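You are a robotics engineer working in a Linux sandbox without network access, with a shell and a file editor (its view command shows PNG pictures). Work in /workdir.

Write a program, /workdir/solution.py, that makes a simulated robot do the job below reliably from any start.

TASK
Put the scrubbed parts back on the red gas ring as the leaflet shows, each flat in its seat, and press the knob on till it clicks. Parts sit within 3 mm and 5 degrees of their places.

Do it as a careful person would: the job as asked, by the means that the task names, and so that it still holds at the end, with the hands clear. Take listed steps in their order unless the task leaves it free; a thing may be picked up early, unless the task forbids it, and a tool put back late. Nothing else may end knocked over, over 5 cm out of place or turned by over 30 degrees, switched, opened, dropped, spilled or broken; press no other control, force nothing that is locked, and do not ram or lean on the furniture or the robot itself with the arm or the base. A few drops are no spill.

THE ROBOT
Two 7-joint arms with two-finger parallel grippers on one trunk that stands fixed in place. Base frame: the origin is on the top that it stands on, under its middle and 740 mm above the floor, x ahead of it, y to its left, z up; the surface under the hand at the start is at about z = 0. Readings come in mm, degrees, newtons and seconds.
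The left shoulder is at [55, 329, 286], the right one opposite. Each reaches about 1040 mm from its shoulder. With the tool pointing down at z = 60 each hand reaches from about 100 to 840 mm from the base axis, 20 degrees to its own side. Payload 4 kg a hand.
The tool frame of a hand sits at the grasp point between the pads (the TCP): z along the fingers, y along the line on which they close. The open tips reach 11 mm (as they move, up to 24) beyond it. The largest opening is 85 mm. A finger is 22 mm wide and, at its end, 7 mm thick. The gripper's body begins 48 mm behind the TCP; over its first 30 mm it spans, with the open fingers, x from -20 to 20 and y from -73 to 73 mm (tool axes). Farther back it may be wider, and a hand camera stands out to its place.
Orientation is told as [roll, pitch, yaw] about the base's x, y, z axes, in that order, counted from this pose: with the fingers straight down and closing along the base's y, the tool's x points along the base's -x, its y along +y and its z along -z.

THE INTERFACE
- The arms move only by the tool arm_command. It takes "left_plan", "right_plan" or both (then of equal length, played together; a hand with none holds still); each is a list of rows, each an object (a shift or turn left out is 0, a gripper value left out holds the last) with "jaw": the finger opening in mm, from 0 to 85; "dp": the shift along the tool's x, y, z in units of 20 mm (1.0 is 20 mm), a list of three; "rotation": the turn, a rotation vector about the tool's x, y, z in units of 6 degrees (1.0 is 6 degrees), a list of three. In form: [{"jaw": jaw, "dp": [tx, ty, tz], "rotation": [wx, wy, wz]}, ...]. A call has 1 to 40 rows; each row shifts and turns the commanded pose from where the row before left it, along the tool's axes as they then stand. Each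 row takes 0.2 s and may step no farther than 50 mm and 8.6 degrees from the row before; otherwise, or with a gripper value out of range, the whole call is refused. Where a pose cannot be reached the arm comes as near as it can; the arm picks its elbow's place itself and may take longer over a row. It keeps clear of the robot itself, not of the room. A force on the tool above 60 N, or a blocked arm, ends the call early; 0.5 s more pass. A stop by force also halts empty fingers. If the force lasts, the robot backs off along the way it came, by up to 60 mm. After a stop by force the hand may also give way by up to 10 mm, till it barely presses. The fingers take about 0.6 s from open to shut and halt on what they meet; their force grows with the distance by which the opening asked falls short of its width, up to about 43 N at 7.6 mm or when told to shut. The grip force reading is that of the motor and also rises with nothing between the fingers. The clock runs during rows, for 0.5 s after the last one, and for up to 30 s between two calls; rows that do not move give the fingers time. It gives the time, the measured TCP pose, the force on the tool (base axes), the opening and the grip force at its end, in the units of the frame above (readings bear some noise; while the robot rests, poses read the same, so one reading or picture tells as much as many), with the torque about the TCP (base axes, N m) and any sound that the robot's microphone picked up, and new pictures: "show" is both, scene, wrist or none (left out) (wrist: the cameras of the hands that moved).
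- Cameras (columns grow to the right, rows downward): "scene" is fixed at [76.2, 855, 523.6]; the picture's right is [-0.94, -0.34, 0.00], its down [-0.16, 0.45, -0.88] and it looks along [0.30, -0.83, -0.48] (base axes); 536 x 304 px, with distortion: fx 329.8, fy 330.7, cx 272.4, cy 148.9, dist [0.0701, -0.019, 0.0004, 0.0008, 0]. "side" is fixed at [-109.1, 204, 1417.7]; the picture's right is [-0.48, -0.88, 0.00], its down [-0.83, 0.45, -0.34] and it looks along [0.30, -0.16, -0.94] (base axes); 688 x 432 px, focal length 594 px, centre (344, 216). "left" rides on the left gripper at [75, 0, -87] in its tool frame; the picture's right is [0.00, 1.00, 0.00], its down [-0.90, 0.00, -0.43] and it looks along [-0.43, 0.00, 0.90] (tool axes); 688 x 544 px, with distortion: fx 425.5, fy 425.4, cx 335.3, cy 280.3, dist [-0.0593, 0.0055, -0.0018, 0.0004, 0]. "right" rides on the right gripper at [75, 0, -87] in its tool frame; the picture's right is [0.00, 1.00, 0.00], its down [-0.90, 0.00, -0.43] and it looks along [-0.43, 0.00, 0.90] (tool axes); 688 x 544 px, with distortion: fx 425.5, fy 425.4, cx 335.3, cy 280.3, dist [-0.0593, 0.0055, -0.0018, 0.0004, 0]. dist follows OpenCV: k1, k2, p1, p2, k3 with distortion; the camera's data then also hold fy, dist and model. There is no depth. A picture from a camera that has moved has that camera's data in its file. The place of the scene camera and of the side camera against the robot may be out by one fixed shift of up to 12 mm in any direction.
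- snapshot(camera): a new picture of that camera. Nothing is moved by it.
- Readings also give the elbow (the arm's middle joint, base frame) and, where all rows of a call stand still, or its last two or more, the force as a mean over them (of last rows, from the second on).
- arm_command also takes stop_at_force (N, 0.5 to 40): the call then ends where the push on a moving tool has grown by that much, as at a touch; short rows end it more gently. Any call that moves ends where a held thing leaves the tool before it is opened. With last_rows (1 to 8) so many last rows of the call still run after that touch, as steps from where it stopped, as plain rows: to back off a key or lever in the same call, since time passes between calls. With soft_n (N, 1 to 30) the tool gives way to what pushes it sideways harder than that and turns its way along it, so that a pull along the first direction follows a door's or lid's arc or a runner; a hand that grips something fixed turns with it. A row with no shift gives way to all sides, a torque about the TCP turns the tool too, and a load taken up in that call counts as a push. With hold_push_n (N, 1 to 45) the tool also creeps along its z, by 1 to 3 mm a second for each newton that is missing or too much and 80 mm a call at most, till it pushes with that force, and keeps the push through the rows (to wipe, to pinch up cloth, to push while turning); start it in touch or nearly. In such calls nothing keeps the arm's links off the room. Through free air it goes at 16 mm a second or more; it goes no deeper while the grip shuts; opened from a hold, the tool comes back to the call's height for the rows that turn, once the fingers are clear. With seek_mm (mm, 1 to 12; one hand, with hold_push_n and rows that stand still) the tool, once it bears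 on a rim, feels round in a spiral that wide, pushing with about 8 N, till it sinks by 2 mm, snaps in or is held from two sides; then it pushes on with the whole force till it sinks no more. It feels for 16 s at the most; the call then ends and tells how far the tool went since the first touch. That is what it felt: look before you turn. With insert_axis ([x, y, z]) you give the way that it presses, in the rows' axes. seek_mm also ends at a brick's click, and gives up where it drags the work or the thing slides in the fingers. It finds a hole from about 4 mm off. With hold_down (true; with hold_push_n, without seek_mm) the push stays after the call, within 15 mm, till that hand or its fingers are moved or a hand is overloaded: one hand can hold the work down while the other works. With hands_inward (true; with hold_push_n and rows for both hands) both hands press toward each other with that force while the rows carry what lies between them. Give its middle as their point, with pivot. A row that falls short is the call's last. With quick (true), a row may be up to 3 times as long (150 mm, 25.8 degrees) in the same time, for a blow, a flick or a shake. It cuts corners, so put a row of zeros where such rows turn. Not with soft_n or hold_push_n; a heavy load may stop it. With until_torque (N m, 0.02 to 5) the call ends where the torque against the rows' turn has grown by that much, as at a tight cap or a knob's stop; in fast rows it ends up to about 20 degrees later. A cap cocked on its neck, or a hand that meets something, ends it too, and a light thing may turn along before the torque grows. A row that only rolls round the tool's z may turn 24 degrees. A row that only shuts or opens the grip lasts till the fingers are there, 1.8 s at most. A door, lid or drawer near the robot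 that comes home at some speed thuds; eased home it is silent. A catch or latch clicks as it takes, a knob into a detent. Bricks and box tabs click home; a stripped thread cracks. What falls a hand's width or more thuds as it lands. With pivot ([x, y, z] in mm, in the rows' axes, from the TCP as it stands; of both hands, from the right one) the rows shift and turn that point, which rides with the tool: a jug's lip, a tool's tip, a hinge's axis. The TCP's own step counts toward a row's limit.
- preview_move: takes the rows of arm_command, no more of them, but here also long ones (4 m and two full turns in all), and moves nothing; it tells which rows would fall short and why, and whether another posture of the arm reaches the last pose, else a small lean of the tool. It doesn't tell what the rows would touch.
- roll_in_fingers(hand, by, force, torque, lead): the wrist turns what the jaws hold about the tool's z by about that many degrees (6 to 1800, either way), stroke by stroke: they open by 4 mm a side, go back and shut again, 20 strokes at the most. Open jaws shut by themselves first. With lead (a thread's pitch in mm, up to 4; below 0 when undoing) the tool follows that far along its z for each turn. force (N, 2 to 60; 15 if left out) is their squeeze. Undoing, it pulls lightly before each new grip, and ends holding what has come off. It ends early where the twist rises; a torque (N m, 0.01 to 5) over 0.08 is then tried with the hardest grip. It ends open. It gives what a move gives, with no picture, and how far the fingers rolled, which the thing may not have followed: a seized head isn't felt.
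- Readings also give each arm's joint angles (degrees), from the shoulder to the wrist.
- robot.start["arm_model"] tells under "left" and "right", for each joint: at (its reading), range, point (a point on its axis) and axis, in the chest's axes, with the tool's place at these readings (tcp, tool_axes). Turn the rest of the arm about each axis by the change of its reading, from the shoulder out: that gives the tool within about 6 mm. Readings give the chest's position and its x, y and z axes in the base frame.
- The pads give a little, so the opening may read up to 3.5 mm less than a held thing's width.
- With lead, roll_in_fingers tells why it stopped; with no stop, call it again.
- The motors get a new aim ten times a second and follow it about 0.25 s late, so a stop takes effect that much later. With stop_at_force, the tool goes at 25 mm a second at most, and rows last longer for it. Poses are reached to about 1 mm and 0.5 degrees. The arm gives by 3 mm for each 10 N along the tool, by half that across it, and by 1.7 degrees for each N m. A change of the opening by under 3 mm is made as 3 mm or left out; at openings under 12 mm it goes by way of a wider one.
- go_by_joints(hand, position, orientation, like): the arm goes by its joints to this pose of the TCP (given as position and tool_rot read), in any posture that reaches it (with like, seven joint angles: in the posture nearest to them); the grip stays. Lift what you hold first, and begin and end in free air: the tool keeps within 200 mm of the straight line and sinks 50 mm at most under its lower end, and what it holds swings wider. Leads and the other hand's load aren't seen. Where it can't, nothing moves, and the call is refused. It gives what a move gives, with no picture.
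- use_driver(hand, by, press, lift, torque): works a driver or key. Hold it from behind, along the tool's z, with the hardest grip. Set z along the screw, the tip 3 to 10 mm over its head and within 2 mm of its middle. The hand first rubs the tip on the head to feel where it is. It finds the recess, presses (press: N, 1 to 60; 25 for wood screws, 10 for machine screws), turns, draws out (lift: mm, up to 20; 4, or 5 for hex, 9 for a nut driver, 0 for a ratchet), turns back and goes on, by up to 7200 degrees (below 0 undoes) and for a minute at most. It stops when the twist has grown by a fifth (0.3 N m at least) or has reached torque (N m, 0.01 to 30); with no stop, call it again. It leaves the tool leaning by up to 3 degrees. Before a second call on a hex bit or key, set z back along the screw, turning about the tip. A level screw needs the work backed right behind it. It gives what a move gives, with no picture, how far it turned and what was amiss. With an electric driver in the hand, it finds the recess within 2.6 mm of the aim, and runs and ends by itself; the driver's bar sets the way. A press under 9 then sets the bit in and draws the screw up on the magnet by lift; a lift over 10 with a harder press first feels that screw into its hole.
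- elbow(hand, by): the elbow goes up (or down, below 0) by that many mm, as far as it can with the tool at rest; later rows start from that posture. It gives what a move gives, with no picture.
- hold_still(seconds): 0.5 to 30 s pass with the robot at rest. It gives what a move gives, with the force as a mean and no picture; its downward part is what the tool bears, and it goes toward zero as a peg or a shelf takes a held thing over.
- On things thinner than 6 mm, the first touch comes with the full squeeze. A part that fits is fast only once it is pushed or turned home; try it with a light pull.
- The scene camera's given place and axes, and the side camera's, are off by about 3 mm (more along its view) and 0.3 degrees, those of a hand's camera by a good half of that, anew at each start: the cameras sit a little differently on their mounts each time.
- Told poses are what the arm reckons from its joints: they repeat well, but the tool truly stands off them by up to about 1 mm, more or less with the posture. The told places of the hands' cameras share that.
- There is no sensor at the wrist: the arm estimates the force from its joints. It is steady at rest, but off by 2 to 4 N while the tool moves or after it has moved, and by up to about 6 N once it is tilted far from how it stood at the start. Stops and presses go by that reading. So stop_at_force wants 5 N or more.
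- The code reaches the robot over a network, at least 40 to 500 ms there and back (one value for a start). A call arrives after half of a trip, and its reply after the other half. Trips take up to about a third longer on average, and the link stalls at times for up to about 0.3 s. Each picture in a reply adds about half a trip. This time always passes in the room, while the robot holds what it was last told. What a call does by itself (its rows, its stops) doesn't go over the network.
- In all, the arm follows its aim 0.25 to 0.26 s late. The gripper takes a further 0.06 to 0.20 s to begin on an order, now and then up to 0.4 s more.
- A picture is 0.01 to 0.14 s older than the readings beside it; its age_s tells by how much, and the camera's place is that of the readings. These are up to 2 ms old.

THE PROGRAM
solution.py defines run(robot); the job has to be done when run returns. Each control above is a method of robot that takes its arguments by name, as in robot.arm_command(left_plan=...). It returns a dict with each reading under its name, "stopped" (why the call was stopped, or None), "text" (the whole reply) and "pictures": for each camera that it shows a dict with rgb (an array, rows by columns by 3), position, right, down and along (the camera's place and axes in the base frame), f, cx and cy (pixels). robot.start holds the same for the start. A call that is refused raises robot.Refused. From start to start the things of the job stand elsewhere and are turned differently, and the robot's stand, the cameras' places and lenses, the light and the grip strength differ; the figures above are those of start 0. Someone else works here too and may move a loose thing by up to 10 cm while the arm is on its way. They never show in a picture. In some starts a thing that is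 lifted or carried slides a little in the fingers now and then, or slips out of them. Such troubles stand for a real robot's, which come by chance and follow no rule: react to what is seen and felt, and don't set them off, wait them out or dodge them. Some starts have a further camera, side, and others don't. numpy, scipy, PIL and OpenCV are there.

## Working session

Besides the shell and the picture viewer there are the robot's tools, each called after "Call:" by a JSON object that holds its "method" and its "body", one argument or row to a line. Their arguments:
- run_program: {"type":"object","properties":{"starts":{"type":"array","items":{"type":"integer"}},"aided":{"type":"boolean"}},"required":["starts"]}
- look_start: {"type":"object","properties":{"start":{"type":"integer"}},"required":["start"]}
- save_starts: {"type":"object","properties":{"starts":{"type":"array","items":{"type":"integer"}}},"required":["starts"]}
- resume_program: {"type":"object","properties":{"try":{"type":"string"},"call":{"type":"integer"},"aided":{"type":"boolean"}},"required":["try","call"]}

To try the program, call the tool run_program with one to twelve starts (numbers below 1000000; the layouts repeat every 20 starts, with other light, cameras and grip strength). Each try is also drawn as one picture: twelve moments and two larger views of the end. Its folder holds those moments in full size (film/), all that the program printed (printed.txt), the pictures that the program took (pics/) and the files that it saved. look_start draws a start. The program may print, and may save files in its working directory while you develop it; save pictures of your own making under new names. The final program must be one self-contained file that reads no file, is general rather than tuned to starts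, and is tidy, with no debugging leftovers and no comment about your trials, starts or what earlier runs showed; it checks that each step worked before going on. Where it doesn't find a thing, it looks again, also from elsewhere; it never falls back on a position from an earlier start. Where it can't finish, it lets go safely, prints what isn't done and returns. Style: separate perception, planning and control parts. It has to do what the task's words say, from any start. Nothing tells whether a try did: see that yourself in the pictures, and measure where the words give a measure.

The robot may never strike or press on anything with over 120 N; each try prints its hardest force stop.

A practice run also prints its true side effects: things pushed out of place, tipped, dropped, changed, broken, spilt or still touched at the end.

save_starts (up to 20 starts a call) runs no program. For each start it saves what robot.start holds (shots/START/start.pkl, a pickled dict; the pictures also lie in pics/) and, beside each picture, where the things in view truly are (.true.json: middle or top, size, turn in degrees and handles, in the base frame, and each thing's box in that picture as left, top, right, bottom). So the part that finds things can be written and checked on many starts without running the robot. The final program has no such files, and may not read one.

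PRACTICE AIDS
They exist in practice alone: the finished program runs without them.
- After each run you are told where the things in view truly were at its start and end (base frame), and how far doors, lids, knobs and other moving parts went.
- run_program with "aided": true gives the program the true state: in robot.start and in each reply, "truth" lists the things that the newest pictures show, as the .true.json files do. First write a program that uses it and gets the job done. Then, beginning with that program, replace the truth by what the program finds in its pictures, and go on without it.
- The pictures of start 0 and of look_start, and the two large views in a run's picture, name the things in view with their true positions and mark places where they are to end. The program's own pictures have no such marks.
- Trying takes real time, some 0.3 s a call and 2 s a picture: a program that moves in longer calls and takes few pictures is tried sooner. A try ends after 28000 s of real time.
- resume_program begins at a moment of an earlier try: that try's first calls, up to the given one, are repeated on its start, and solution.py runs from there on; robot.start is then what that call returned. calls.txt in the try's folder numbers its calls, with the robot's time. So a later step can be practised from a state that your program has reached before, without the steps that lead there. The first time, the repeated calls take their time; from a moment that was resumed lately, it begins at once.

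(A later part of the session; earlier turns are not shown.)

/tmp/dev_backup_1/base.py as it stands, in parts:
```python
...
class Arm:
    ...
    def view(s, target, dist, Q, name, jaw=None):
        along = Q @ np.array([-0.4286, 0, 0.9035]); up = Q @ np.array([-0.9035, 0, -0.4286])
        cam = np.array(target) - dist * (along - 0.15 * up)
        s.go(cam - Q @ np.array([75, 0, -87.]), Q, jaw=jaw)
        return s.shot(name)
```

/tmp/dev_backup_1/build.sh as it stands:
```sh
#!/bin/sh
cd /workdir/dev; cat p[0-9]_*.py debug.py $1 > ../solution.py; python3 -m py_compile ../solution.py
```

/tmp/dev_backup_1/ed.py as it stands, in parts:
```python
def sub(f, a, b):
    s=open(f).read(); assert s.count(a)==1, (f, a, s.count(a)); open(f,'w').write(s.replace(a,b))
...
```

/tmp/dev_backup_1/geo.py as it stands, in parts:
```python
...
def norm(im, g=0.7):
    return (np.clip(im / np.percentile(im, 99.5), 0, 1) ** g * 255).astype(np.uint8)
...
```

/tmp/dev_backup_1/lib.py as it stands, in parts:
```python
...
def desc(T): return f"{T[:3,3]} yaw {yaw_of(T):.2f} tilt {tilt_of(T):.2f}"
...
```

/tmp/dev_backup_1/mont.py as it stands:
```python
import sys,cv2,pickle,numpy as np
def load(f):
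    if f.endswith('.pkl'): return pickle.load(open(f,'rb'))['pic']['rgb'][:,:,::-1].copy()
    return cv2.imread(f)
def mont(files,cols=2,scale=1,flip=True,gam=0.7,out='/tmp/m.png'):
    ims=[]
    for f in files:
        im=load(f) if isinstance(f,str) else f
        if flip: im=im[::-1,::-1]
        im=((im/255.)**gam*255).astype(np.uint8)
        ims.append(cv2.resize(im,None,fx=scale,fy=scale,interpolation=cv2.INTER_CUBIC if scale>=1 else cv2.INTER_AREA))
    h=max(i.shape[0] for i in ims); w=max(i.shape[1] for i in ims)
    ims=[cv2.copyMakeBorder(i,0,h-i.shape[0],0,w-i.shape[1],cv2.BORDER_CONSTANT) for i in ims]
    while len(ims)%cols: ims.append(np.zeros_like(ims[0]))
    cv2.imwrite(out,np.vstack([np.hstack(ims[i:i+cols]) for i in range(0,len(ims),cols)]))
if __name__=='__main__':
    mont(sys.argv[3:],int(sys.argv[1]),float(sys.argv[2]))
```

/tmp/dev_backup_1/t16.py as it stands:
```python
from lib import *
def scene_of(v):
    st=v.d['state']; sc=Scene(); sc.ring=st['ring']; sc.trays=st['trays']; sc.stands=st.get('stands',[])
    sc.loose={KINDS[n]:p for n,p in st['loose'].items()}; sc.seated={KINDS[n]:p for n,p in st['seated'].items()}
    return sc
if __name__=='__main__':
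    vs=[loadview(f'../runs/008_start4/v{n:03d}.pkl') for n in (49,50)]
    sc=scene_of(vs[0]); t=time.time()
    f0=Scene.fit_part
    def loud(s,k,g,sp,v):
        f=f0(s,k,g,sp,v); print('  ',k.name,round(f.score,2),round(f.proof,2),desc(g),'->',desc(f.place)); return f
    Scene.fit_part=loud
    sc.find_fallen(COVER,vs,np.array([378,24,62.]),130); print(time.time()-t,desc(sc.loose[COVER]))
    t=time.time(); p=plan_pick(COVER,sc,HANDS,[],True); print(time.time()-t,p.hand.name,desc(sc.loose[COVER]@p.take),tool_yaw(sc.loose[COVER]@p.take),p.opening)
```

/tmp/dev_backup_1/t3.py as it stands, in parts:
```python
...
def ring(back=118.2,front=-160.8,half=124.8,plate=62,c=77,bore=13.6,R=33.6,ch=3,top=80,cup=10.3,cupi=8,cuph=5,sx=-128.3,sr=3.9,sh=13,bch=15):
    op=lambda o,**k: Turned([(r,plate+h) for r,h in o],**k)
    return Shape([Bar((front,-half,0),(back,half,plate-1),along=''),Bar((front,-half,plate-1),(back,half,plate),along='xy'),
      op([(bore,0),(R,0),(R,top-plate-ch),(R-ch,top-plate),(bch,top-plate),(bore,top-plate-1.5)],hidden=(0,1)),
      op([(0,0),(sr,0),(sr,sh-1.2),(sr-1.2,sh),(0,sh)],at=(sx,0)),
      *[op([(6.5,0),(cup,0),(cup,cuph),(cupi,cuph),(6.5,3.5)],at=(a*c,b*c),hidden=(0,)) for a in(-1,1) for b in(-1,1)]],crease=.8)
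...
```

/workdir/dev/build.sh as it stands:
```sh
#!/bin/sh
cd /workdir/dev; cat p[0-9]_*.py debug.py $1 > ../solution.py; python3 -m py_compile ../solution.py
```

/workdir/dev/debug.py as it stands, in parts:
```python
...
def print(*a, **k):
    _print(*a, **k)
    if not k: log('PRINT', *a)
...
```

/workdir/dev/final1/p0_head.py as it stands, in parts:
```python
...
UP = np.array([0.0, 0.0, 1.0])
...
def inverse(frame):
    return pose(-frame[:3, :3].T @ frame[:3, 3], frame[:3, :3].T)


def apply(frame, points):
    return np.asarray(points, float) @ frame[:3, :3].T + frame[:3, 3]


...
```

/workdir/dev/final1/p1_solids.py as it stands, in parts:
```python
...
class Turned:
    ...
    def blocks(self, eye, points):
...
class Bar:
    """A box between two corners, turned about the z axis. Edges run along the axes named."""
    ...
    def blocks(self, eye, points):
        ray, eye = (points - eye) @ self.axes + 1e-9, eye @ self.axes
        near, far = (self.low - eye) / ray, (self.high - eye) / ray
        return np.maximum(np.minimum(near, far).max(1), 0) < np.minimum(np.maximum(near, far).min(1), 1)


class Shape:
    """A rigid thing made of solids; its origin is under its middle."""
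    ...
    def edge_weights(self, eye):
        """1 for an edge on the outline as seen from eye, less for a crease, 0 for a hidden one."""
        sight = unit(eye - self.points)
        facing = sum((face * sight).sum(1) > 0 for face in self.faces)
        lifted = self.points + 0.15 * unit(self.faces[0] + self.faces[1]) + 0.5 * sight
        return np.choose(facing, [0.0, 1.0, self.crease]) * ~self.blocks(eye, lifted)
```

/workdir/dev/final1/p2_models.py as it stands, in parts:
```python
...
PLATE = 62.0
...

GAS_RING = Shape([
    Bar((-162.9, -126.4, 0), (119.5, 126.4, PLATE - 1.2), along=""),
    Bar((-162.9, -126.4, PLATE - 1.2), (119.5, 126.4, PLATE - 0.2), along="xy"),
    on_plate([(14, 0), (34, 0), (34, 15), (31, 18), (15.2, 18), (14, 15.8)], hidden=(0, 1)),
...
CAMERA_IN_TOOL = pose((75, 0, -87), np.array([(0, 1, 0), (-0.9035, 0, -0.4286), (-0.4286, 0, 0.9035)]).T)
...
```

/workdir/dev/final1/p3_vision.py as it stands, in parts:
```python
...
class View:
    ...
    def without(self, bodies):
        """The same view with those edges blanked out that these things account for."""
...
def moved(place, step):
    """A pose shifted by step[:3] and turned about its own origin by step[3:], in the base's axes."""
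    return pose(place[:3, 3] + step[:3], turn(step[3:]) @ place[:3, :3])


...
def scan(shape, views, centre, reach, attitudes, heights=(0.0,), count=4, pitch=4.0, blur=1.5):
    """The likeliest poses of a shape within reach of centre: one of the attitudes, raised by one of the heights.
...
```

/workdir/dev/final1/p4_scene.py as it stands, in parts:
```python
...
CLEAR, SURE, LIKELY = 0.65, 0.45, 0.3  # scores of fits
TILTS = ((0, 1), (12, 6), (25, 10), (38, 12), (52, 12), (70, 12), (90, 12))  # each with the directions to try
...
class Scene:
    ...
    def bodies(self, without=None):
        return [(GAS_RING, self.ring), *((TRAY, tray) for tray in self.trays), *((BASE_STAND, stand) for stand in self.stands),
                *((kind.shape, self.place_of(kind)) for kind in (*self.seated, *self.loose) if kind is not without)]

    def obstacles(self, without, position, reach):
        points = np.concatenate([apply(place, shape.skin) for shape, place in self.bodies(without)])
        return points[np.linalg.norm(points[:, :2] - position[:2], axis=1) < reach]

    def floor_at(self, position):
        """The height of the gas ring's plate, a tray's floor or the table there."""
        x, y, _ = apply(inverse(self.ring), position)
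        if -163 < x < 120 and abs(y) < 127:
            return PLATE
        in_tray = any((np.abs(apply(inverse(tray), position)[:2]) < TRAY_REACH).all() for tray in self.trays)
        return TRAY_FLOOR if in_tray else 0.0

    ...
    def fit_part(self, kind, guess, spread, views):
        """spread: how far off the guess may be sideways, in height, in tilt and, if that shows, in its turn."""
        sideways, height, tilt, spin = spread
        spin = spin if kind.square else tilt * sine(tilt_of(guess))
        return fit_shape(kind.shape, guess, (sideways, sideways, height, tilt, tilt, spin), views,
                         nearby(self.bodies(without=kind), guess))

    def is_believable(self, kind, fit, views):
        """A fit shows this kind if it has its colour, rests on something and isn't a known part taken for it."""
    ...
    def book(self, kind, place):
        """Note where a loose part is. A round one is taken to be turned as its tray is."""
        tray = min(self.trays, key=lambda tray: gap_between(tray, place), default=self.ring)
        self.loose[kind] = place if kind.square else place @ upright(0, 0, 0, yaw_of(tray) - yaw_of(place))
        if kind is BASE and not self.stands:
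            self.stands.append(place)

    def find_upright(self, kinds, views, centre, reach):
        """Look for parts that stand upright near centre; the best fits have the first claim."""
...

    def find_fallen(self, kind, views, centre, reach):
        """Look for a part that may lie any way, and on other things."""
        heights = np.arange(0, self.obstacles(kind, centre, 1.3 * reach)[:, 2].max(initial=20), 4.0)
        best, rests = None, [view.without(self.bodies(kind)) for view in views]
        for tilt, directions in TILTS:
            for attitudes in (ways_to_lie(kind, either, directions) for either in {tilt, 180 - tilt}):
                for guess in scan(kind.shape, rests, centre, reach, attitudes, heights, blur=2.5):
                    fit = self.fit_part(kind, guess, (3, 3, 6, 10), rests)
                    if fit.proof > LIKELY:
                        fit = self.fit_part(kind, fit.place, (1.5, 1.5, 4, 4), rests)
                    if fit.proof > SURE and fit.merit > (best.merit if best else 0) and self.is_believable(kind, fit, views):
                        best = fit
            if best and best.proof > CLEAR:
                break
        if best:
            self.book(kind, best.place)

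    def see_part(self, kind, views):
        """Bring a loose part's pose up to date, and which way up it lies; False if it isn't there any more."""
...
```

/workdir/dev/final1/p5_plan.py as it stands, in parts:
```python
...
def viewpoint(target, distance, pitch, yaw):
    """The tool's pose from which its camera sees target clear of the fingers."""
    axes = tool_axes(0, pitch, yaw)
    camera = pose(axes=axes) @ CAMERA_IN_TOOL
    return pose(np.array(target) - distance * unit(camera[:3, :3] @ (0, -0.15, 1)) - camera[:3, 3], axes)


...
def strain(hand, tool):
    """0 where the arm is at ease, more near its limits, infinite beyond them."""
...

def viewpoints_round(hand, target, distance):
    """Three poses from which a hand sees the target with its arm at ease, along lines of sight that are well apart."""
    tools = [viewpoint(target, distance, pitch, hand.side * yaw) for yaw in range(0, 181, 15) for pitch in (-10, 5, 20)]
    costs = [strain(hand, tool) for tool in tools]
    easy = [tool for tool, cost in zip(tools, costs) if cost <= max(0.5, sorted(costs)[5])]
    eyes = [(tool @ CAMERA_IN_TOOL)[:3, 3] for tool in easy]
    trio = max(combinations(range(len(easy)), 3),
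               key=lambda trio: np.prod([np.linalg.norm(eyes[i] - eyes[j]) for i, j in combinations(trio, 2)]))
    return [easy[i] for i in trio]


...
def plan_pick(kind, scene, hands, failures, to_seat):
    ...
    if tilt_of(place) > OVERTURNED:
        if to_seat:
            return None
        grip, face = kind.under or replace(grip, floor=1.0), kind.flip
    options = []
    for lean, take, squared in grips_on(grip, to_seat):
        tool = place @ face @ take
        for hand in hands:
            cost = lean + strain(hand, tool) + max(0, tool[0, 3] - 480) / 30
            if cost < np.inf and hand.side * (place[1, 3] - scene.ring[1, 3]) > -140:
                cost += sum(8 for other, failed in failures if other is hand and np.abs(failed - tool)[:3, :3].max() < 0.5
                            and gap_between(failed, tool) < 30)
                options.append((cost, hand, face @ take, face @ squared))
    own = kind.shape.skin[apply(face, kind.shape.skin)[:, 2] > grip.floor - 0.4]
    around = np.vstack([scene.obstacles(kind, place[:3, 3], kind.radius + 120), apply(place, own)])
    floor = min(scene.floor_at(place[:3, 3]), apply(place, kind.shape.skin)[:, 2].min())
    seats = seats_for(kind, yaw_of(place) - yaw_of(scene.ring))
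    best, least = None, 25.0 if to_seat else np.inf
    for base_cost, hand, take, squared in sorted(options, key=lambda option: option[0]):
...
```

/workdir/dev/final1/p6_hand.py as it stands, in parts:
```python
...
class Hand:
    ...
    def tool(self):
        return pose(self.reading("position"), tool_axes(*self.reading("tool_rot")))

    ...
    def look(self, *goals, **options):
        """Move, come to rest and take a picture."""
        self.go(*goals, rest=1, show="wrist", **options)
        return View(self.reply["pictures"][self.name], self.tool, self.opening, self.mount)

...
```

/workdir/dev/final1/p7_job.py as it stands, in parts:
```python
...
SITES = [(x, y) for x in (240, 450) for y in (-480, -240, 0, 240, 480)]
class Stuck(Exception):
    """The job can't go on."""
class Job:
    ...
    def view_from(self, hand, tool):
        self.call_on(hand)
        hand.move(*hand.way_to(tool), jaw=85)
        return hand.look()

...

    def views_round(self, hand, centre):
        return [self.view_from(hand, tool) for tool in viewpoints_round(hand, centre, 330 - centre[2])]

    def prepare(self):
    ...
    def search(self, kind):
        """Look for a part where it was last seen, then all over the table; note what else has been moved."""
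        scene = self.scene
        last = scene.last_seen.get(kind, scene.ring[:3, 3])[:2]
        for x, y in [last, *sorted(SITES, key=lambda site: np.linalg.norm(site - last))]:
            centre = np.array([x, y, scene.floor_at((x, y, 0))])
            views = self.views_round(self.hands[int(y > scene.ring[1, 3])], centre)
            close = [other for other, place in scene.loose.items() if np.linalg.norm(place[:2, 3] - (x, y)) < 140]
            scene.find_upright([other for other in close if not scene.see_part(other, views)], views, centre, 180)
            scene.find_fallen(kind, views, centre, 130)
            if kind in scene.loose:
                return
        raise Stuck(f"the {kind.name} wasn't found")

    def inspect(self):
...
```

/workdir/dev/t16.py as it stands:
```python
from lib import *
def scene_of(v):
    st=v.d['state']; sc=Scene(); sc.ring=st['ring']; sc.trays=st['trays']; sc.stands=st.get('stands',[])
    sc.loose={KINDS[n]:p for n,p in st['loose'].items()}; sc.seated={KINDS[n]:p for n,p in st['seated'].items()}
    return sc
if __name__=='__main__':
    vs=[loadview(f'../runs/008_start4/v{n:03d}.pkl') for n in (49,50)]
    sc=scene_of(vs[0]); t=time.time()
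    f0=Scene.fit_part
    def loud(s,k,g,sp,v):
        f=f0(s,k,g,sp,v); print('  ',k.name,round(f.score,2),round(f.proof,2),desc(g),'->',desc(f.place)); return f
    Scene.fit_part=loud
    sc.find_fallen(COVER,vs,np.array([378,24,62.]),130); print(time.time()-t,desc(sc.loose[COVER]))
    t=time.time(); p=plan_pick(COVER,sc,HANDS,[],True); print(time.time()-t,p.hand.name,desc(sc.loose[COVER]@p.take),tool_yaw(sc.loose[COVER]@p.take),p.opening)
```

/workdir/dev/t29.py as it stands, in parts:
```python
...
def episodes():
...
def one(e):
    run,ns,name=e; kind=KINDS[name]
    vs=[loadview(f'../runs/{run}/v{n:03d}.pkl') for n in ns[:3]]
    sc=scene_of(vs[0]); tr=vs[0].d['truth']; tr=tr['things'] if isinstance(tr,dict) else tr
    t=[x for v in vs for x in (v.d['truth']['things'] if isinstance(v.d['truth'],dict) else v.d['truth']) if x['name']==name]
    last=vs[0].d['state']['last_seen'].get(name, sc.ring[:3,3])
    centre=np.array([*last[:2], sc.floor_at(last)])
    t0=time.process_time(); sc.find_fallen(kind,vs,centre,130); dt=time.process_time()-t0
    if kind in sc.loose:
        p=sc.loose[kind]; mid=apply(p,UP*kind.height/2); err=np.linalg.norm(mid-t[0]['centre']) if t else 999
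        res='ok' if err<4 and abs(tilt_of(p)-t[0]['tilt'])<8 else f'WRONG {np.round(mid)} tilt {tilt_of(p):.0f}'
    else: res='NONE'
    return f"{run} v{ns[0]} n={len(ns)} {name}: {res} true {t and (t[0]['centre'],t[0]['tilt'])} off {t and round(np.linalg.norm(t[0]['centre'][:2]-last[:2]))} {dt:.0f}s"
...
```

```bash
cd /workdir/dev; cat ed.py; cat > e5.py <<'E'
from ed import sub, between
sub('p4_scene.py', '''    def find_fallen(self, kind, views, centre, reach):
        """Look for a part that may lie any way, and on other things."""
        heights = np.arange(0, self.obstacles(kind, centre, 1.3 * reach)[:, 2].max(initial=20), 4.0)
        best, rests = None, [view.without(self.bodies(kind)) for view in views]
        for tilt, directions in TILTS:
            for attitudes in (ways_to_lie(kind, either, directions) for either in {tilt, 180 - tilt}):
                for guess in scan(kind.shape, rests, centre, reach, attitudes, heights, blur=2.5):
                    fit = self.fit_part(kind, guess, (3, 3, 6, 10), rests)
                    if fit.proof > LIKELY:
                        fit = self.fit_part(kind, fit.place, (1.5, 1.5, 4, 4), rests)
                    if fit.proof > SURE and fit.merit > (best.merit if best else 0) and self.is_believable(kind, fit, views):
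                        best = fit
            if best and best.proof > CLEAR:
                break
        if best:
            self.book(kind, best.place)
''', '''    def find_fallen(self, kind, views, centre, reaches):
        """Look for a part that may lie any way, and on other things. Gives the best fit even if it is in doubt."""
        count, pitch, blur, slack = (6, 3.0, 2.0, 10) if kind.radius < 30 else (4, 4.0, 2.5, 6)
        best, rests = None, [view.without(self.bodies(kind)) for view in views]
        for reach, (tilt, directions) in product(reaches, TILTS):
            heights = np.arange(0, self.obstacles(kind, centre, 1.3 * reach + kind.radius)[:, 2].max(initial=20), 4.0)
            for attitudes in (ways_to_lie(kind, either, directions) for either in {tilt, 180 - tilt}):
                for guess in scan(kind.shape, rests, centre, reach, attitudes, heights, count, pitch, blur):
                    fit = self.fit_part(kind, guess, (3, 3, slack, 10), rests)
                    if fit.proof > LIKELY:
                        fit = self.fit_part(kind, fit.place, (1.5, 1.5, 4, 4), rests)
                    if fit.proof > LIKELY and fit.merit > (best.merit if best else 0) and self.is_believable(kind, fit, views):
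                        best = fit
            if best and best.proof > CLEAR:
                break
        if best and best.proof > SURE:
            self.book(kind, best.place)
        return best
''')
sub('p5_plan.py', '''def viewpoints_round(hand, target, distance):
    """Three poses from which a hand sees the target with its arm at ease, along lines of sight that are well apart."""
    tools = [viewpoint(target, distance, pitch, hand.side * yaw) for yaw in range(0, 181, 15) for pitch in (-10, 5, 20)]
    costs = [strain(hand, tool) for tool in tools]
''', '''def viewpoints_round(hand, target, distance, ring):
    """Three poses from which a hand sees the target past the gas ring, with its arm at ease and from well apart."""
    tools = [viewpoint(target, distance, pitch, hand.side * yaw) for yaw in range(0, 181, 15) for pitch in (-10, 5, 20)]
    spot = apply(inverse(ring), [target + UP])
    costs = [strain(hand, tool) + CASING.blocks((inverse(ring) @ tool @ CAMERA_IN_TOOL)[:3, 3], spot)[0] for tool in tools]
''')
sub('p2_models.py', '''GAS_RING = Shape([
    Bar((-162.9, -126.4, 0), (119.5, 126.4, PLATE - 1.2), along=""),
''', '''CASING = Bar((-162.9, -126.4, 0), (119.5, 126.4, PLATE - 1.2), along="")
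GAS_RING = Shape([
    CASING,
''')
sub('p5_plan.py', '''            cost = lean + strain(hand, tool) + max(0, tool[0, 3] - 480) / 30
            if cost < np.inf and hand.side * (place[1, 3] - scene.ring[1, 3]) > -140:
''', '''            across = hand.side * (scene.ring[1, 3] - place[1, 3])
            cost = lean + strain(hand, tool) + max(0, tool[0, 3] - 480) / 30 + 30 * (across > 140)
            if cost < np.inf:
''')
sub('p7_job.py', '''    def views_round(self, hand, centre):
        return [self.view_from(hand, tool) for tool in viewpoints_round(hand, centre, 330 - centre[2])]
''', '''    def views_round(self, hand, centre):
        return [self.view_from(hand, tool) for tool in viewpoints_round(hand, centre, 330 - centre[2], self.scene.ring)]
''')
sub('p7_job.py', '''        """Look for a part where it was last seen, then all over the table; note what else has been moved."""
        scene = self.scene
        last = scene.last_seen.get(kind, scene.ring[:3, 3])[:2]
        for x, y in [last, *sorted(SITES, key=lambda site: np.linalg.norm(site - last))]:
            centre = np.array([x, y, scene.floor_at((x, y, 0))])
            views = self.views_round(self.hands[int(y > scene.ring[1, 3])], centre)
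            close = [other for other, place in scene.loose.items() if np.linalg.norm(place[:2, 3] - (x, y)) < 140]
            scene.find_upright([other for other in close if not scene.see_part(other, views)], views, centre, 180)
            scene.find_fallen(kind, views, centre, 130)
            if kind in scene.loose:
                return
        raise Stuck(f"the {kind.name} wasn't found")
''', '''        """Look for a part where it was last seen, then all over the table; a doubtful find gets a second look."""
        scene = self.scene
        last = scene.last_seen.get(kind, scene.ring[:3, 3])[:2]
        for site in [last, *sorted(SITES, key=lambda site: np.linalg.norm(site - last))]:
            fit = self.look_for(kind, *site, reaches=(60, 130) if site is last else (130,))
            if kind not in scene.loose and fit and fit.score > SURE:
                self.look_for(kind, *apply(fit.place, UP * kind.height / 2)[:2], reaches=(30,))
            if kind in scene.loose:
                return
        raise Stuck(f"the {kind.name} wasn't found")

    def look_for(self, kind, x, y, reaches):
        """Look round one place for a part, and note what else has been moved there."""
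        scene = self.scene
        centre = np.array([x, y, scene.floor_at((x, y, 0))])
        views = self.views_round(self.hands[int(y > scene.ring[1, 3])], centre)
        close = [other for other, place in scene.loose.items() if np.linalg.norm(place[:2, 3] - (x, y)) < 140]
        scene.find_upright([other for other in close if not scene.see_part(other, views)], views, centre, 180)
        return scene.find_fallen(kind, views, centre, reaches)
''')
E
PYTHONPATH=. python3 e5.py; sed -i 's/sc.find_fallen(kind,vs,centre,130)/fit=sc.find_fallen(kind,vs,centre,(60,130))/; s/    else: res=.NONE./    else: res="NONE"\n    if fit: res+=f" s{fit.score:.2f} p{fit.proof:.2f} m{fit.merit:.0f} {np.round(fit.place[:3,3])}"/' t29.py; export OMP_NUM_THREADS=1 OPENBLAS_NUM_THREADS=1; (python3 t29.py > /tmp/r1.txt 2>&1 &) ; sleep 120; cat /tmp/r1.txt
```

```text
def sub(f, a, b):
    s=open(f).read(); assert s.count(a)==1, (f, a, s.count(a)); open(f,'w').write(s.replace(a,b))
def between(f, a, b, new):
    """replace from the start of a up to (not including) b"""
    s=open(f).read(); assert s.count(a)==1, (f, a, s.count(a)); i=s.index(a); j=s.index(b,i) if b else len(s); open(f,'w').write(s[:i]+new+s[j:])
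013_start20 v36 n=3 cover ring: ok s0.70 p0.64 m228 [ 354. -128.   40.] true ([355.0, -132.0, 44.0], 58) off 6 56s
013_start20 v56 n=3 burner cap: ok s0.60 p0.53 m39 [381. 162.  10.] true ([382.0, 163.0, 5.0], 180) off 23 74s
```

```bash
for i in $(seq 1 56); do pgrep -f t29.py >/dev/null || break; sleep 10; done; wc -l /tmp/r1.txt
```

```text
10 /tmp/r1.txt
```

```bash
for i in $(seq 1 56); do pgrep -f "python3 t29" >/dev/null || break; sleep 10; done; wc -l /tmp/r1.txt
```

```text
10 /tmp/r1.txt
```

```bash
cat /tmp/r1.txt; ps aux | grep t29 | head; free -m
```

```text
013_start20 v36 n=3 cover ring: ok s0.70 p0.64 m228 [ 354. -128.   40.] true ([355.0, -132.0, 44.0], 58) off 6 56s
013_start20 v56 n=3 burner cap: ok s0.60 p0.53 m39 [381. 162.  10.] true ([382.0, 163.0, 5.0], 180) off 23 74s
013_start20 v85 n=6 pot trivet: NONE s0.39 p0.38 m55 [361. 274.   6.] true ([361.0, 282.0, 12.0], 180) off 150 283s
013_start21 v36 n=3 cover ring: ok s0.73 p0.70 m224 [ 389. -182.   12.] true ([389.0, -181.0, 17.0], 15) off 125 15s
013_start21 v56 n=3 burner cap: ok s0.59 p0.54 m42 [397. 161.  10.] true ([398.0, 160.0, 5.0], 180) off 11 73s
013_start21 v79 n=3 pan support: ok s0.83 p0.73 m643 [ 412. -281.    4.] true ([413.0, -282.0, 42.0], 0) off 11 4s
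013_start22 v18 n=3 drip dish: ok s0.81 p0.79 m409 [395. 401.   4.] true ([394.0, 401.0, 11.0], 0) off 42 2s
013_start22 v26 n=3 drip dish: ok s0.83 p0.81 m424 [388. 404.   4.] true ([387.0, 404.0, 11.0], 0) off 8 2s
013_start22 v40 n=3 burner base: ok s0.69 p0.66 m261 [311. 271.   4.] true ([310.0, 265.0, 21.0], 17) off 21 2s
013_start22 v60 n=3 cover ring: ok s0.70 p0.67 m216 [337. -91.  14.] true ([336.0, -92.0, 19.0], 12) off 5 2s
agent     7924  0.0  0.0   4320  2680 ?        S    22:10   0:00 grep t29
               total        used        free      shared  buff/cache   available
Mem:            3984         601        3252          13         382        3383
Swap:              0           0           0
```

```bash
sleep 570; wc -l /tmp/r1.txt
```

```text
40 /tmp/r1.txt
```

```bash
sleep 400; wc -l /tmp/r1.txt; grep -v " ok " /tmp/r1.txt | cut -c1-170
```

```text
40 /tmp/r1.txt
013_start20 v85 n=6 pot trivet: NONE s0.39 p0.38 m55 [361. 274.   6.] true ([361.0, 282.0, 12.0], 180) off 150 283s
multiprocessing.pool.RemoteTraceback: 
"""
Traceback (most recent call last):
  File "/workdir/dev/t29.py", line 24, in one
    t0=time.process_time(); fit=sc.find_fallen(kind,vs,centre,(60,130)); dt=time.process_time()-t0
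                                ~~~~~~~~~~~~~~^^^^^^^^^^^^^^^^^^^^^^^^^
  File "/workdir/dev/p4_scene.py", line 167, in find_fallen
    for guess in scan(kind.shape, rests, centre, reach, attitudes, heights, count, pitch, blur):
                 ~~~~^^^^^^^^^^^^^^^^^^^^^^^^^^^^^^^^^^^^^^^^^^^^^^^^^^^^^^^^^^^^^^^^^^^^^^^^^^
  File "/workdir/dev/p3_vision.py", line 240, in scan
    tally = np.block([[votes_for(shape, view, shifted(attitude, UP * level), spots[np.ix_(rows, columns)], blur)
                       ~~~~~~~~~^^^^^^^^^^^^^^^^^^^^^^^^^^^^^^^^^^^^^^^^^^^^^^^^^^^^^^^^^^^^^^^^^^^^^^^^^^^^^^^^
  File "/workdir/dev/p3_vision.py", line 218, in votes_for
    chosen = chosen[np.linspace(0, len(chosen) - 1, 70).astype(int)]
             ~~~~~~^^^^^^^^^^^^^^^^^^^^^^^^^^^^^^^^^^^^^^^^^^^^^^^^^
IndexError: index 0 is out of bounds for axis 0 with size 0
"""

The above exception was the direct cause of the following exception:

Traceback (most recent call last):
  File "/workdir/dev/t29.py", line 35, in <module>
    for r in p.imap(one,es): print(r,flush=True)
             ~~~~~~^^^^^^^^
IndexError: index 0 is out of bounds for axis 0 with size 0
```

```bash
cd /workdir/dev; sed -n 11,17p /tmp/r1.txt | cut -c1-150; cat > t31.py <<'E'
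from lib import *
import t29, lib
es=list(t29.episodes()); print(es[17])
old=lib.votes_for
def vf(shape, view, attitude, spots, blur):
    middle=spots.reshape(-1,3).mean(axis=0); eye=apply(inverse(attitude), view.camera[:3, 3] - middle)
    w=shape.edge_weights(eye)
    if (w>.35).sum()<8: print('eye',eye,np.unique(w,return_counts=True),desc(attitude))
    return old(shape, view, attitude, spots, blur) if (w>.35).any() else np.zeros(spots.shape[:-1],np.float32)
lib.votes_for=vf
print(t29.one(es[17]))
E
python3 t31.py 2>&1 | tail
```

```text
multiprocessing.pool.RemoteTraceback: 
"""
Traceback (most recent call last):
  File "/workdir/dev/t29.py", line 24, in one
('013_start23', [36, 37, 38], 'cover ring')
013_start23 v36 n=3 cover ring: ok s0.48 p0.46 m58 [339.  -6.  93.] true ([337.0, -9.0, 98.0], 38) off 12 55s
```

```bash
cd /workdir/dev; cat > e6.py <<'E'
from ed import sub, between
sub('p4_scene.py', 'def find_fallen(self, kind, views, centre, reaches):', 'def find_fallen(self, kind, views, centre, reach):')
sub('p4_scene.py', '''        best, rests = None, [view.without(self.bodies(kind)) for view in views]
        for reach, (tilt, directions) in product(reaches, TILTS):
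            heights = np.arange(0, self.obstacles(kind, centre, 1.3 * reach + kind.radius)[:, 2].max(initial=20), 4.0)
''', '''        heights = np.arange(0, self.obstacles(kind, centre, reach + 40)[:, 2].max(initial=20), 4.0)
        best, rests = None, [view.without(self.bodies(kind)) for view in views]
        for tilt, directions in TILTS:
''')
sub('p3_vision.py', '''    chosen = chosen[np.linspace''', '''    if len(chosen) == 0:
        return np.zeros(layout)
    chosen = chosen[np.linspace''')
sub('p7_job.py', '''            if kind not in scene.loose and fit and fit.score > SURE:
''', '''            if fit and kind not in scene.loose:
''')
sub('p7_job.py', '''        """Look round one place for a part, and note what else has been moved there."""''', '''        """Look for a part in widening rounds about one place, and note what else has been moved there."""''')
sub('p7_job.py', '''        return scene.find_fallen(kind, views, centre, reaches)
''', '''        fits = [scene.find_fallen(kind, views, centre, reach) for reach in reaches if kind not in scene.loose]
        return max(filter(None, fits), key=lambda fit: fit.merit, default=None)
''')
sub('t29.py','fit=sc.find_fallen(kind,vs,centre,(60,130))','fit=max(filter(None,[sc.find_fallen(kind,vs,centre,r) for r in (60,130) if kind not in sc.loose]),key=lambda f:f.merit,default=None)')
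E
PYTHONPATH=. python3 e6.py; export OMP_NUM_THREADS=1 OPENBLAS_NUM_THREADS=1; python3 t29.py > /tmp/r1.txt 2>&1
```

```text
(no output)
```

```bash
wc -l /tmp/r1.txt; grep -c " ok " /tmp/r1.txt; grep -v " ok " /tmp/r1.txt | cut -c1-170; awk '{for(i=1;i<=NF;i++) if($i ~ /^p0\./ && substr($i,2)<0.56) print}' /tmp/r1.txt | cut -c1-150
```

```text
94 /tmp/r1.txt
92
013_start20 v85 n=6 pot trivet: NONE s0.39 p0.38 m55 [361. 274.   6.] true ([361.0, 282.0, 12.0], 180) off 150 199s
018_start37 v98 n=33 control knob: NONE s0.53 p0.35 m29 [240. 215.  36.] true ([242.0, 191.0, 19.0], 120) off 35 66s
013_start20 v56 n=3 burner cap: ok s0.60 p0.53 m38 [381. 162.  10.] true ([382.0, 163.0, 5.0], 180) off 23 12s
013_start20 v85 n=6 pot trivet: NONE s0.39 p0.38 m55 [361. 274.   6.] true ([361.0, 282.0, 12.0], 180) off 150 199s
013_start21 v56 n=3 burner cap: ok s0.59 p0.54 m42 [397. 161.  10.] true ([398.0, 160.0, 5.0], 180) off 11 13s
013_start23 v36 n=3 cover ring: ok s0.48 p0.46 m58 [339.  -6.  93.] true ([337.0, -9.0, 98.0], 38) off 12 10s
017_start31 v40 n=3 large crown: ok s0.65 p0.50 m209 [ 285. -131.   40.] true ([286.0, -138.0, 45.0], 60) off 2 8s
018_start36 v25 n=3 burner base: ok s0.55 p0.55 m186 [237. 272.  16.] true ([232.0, 264.0, 31.0], 32) off 11 6s
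018_start37 v98 n=33 control knob: NONE s0.53 p0.35 m29 [240. 215.  36.] true ([242.0, 191.0, 19.0], 120) off 35 66s
018_start42 v53 n=9 burner cap: ok s0.59 p0.48 m29 [396.  97. 113.] true ([395.0, 94.0, 117.0], 27) off 17 12s
```

```bash
cd /workdir/dev; sh build.sh x2.py
```

```text
(no output)
```

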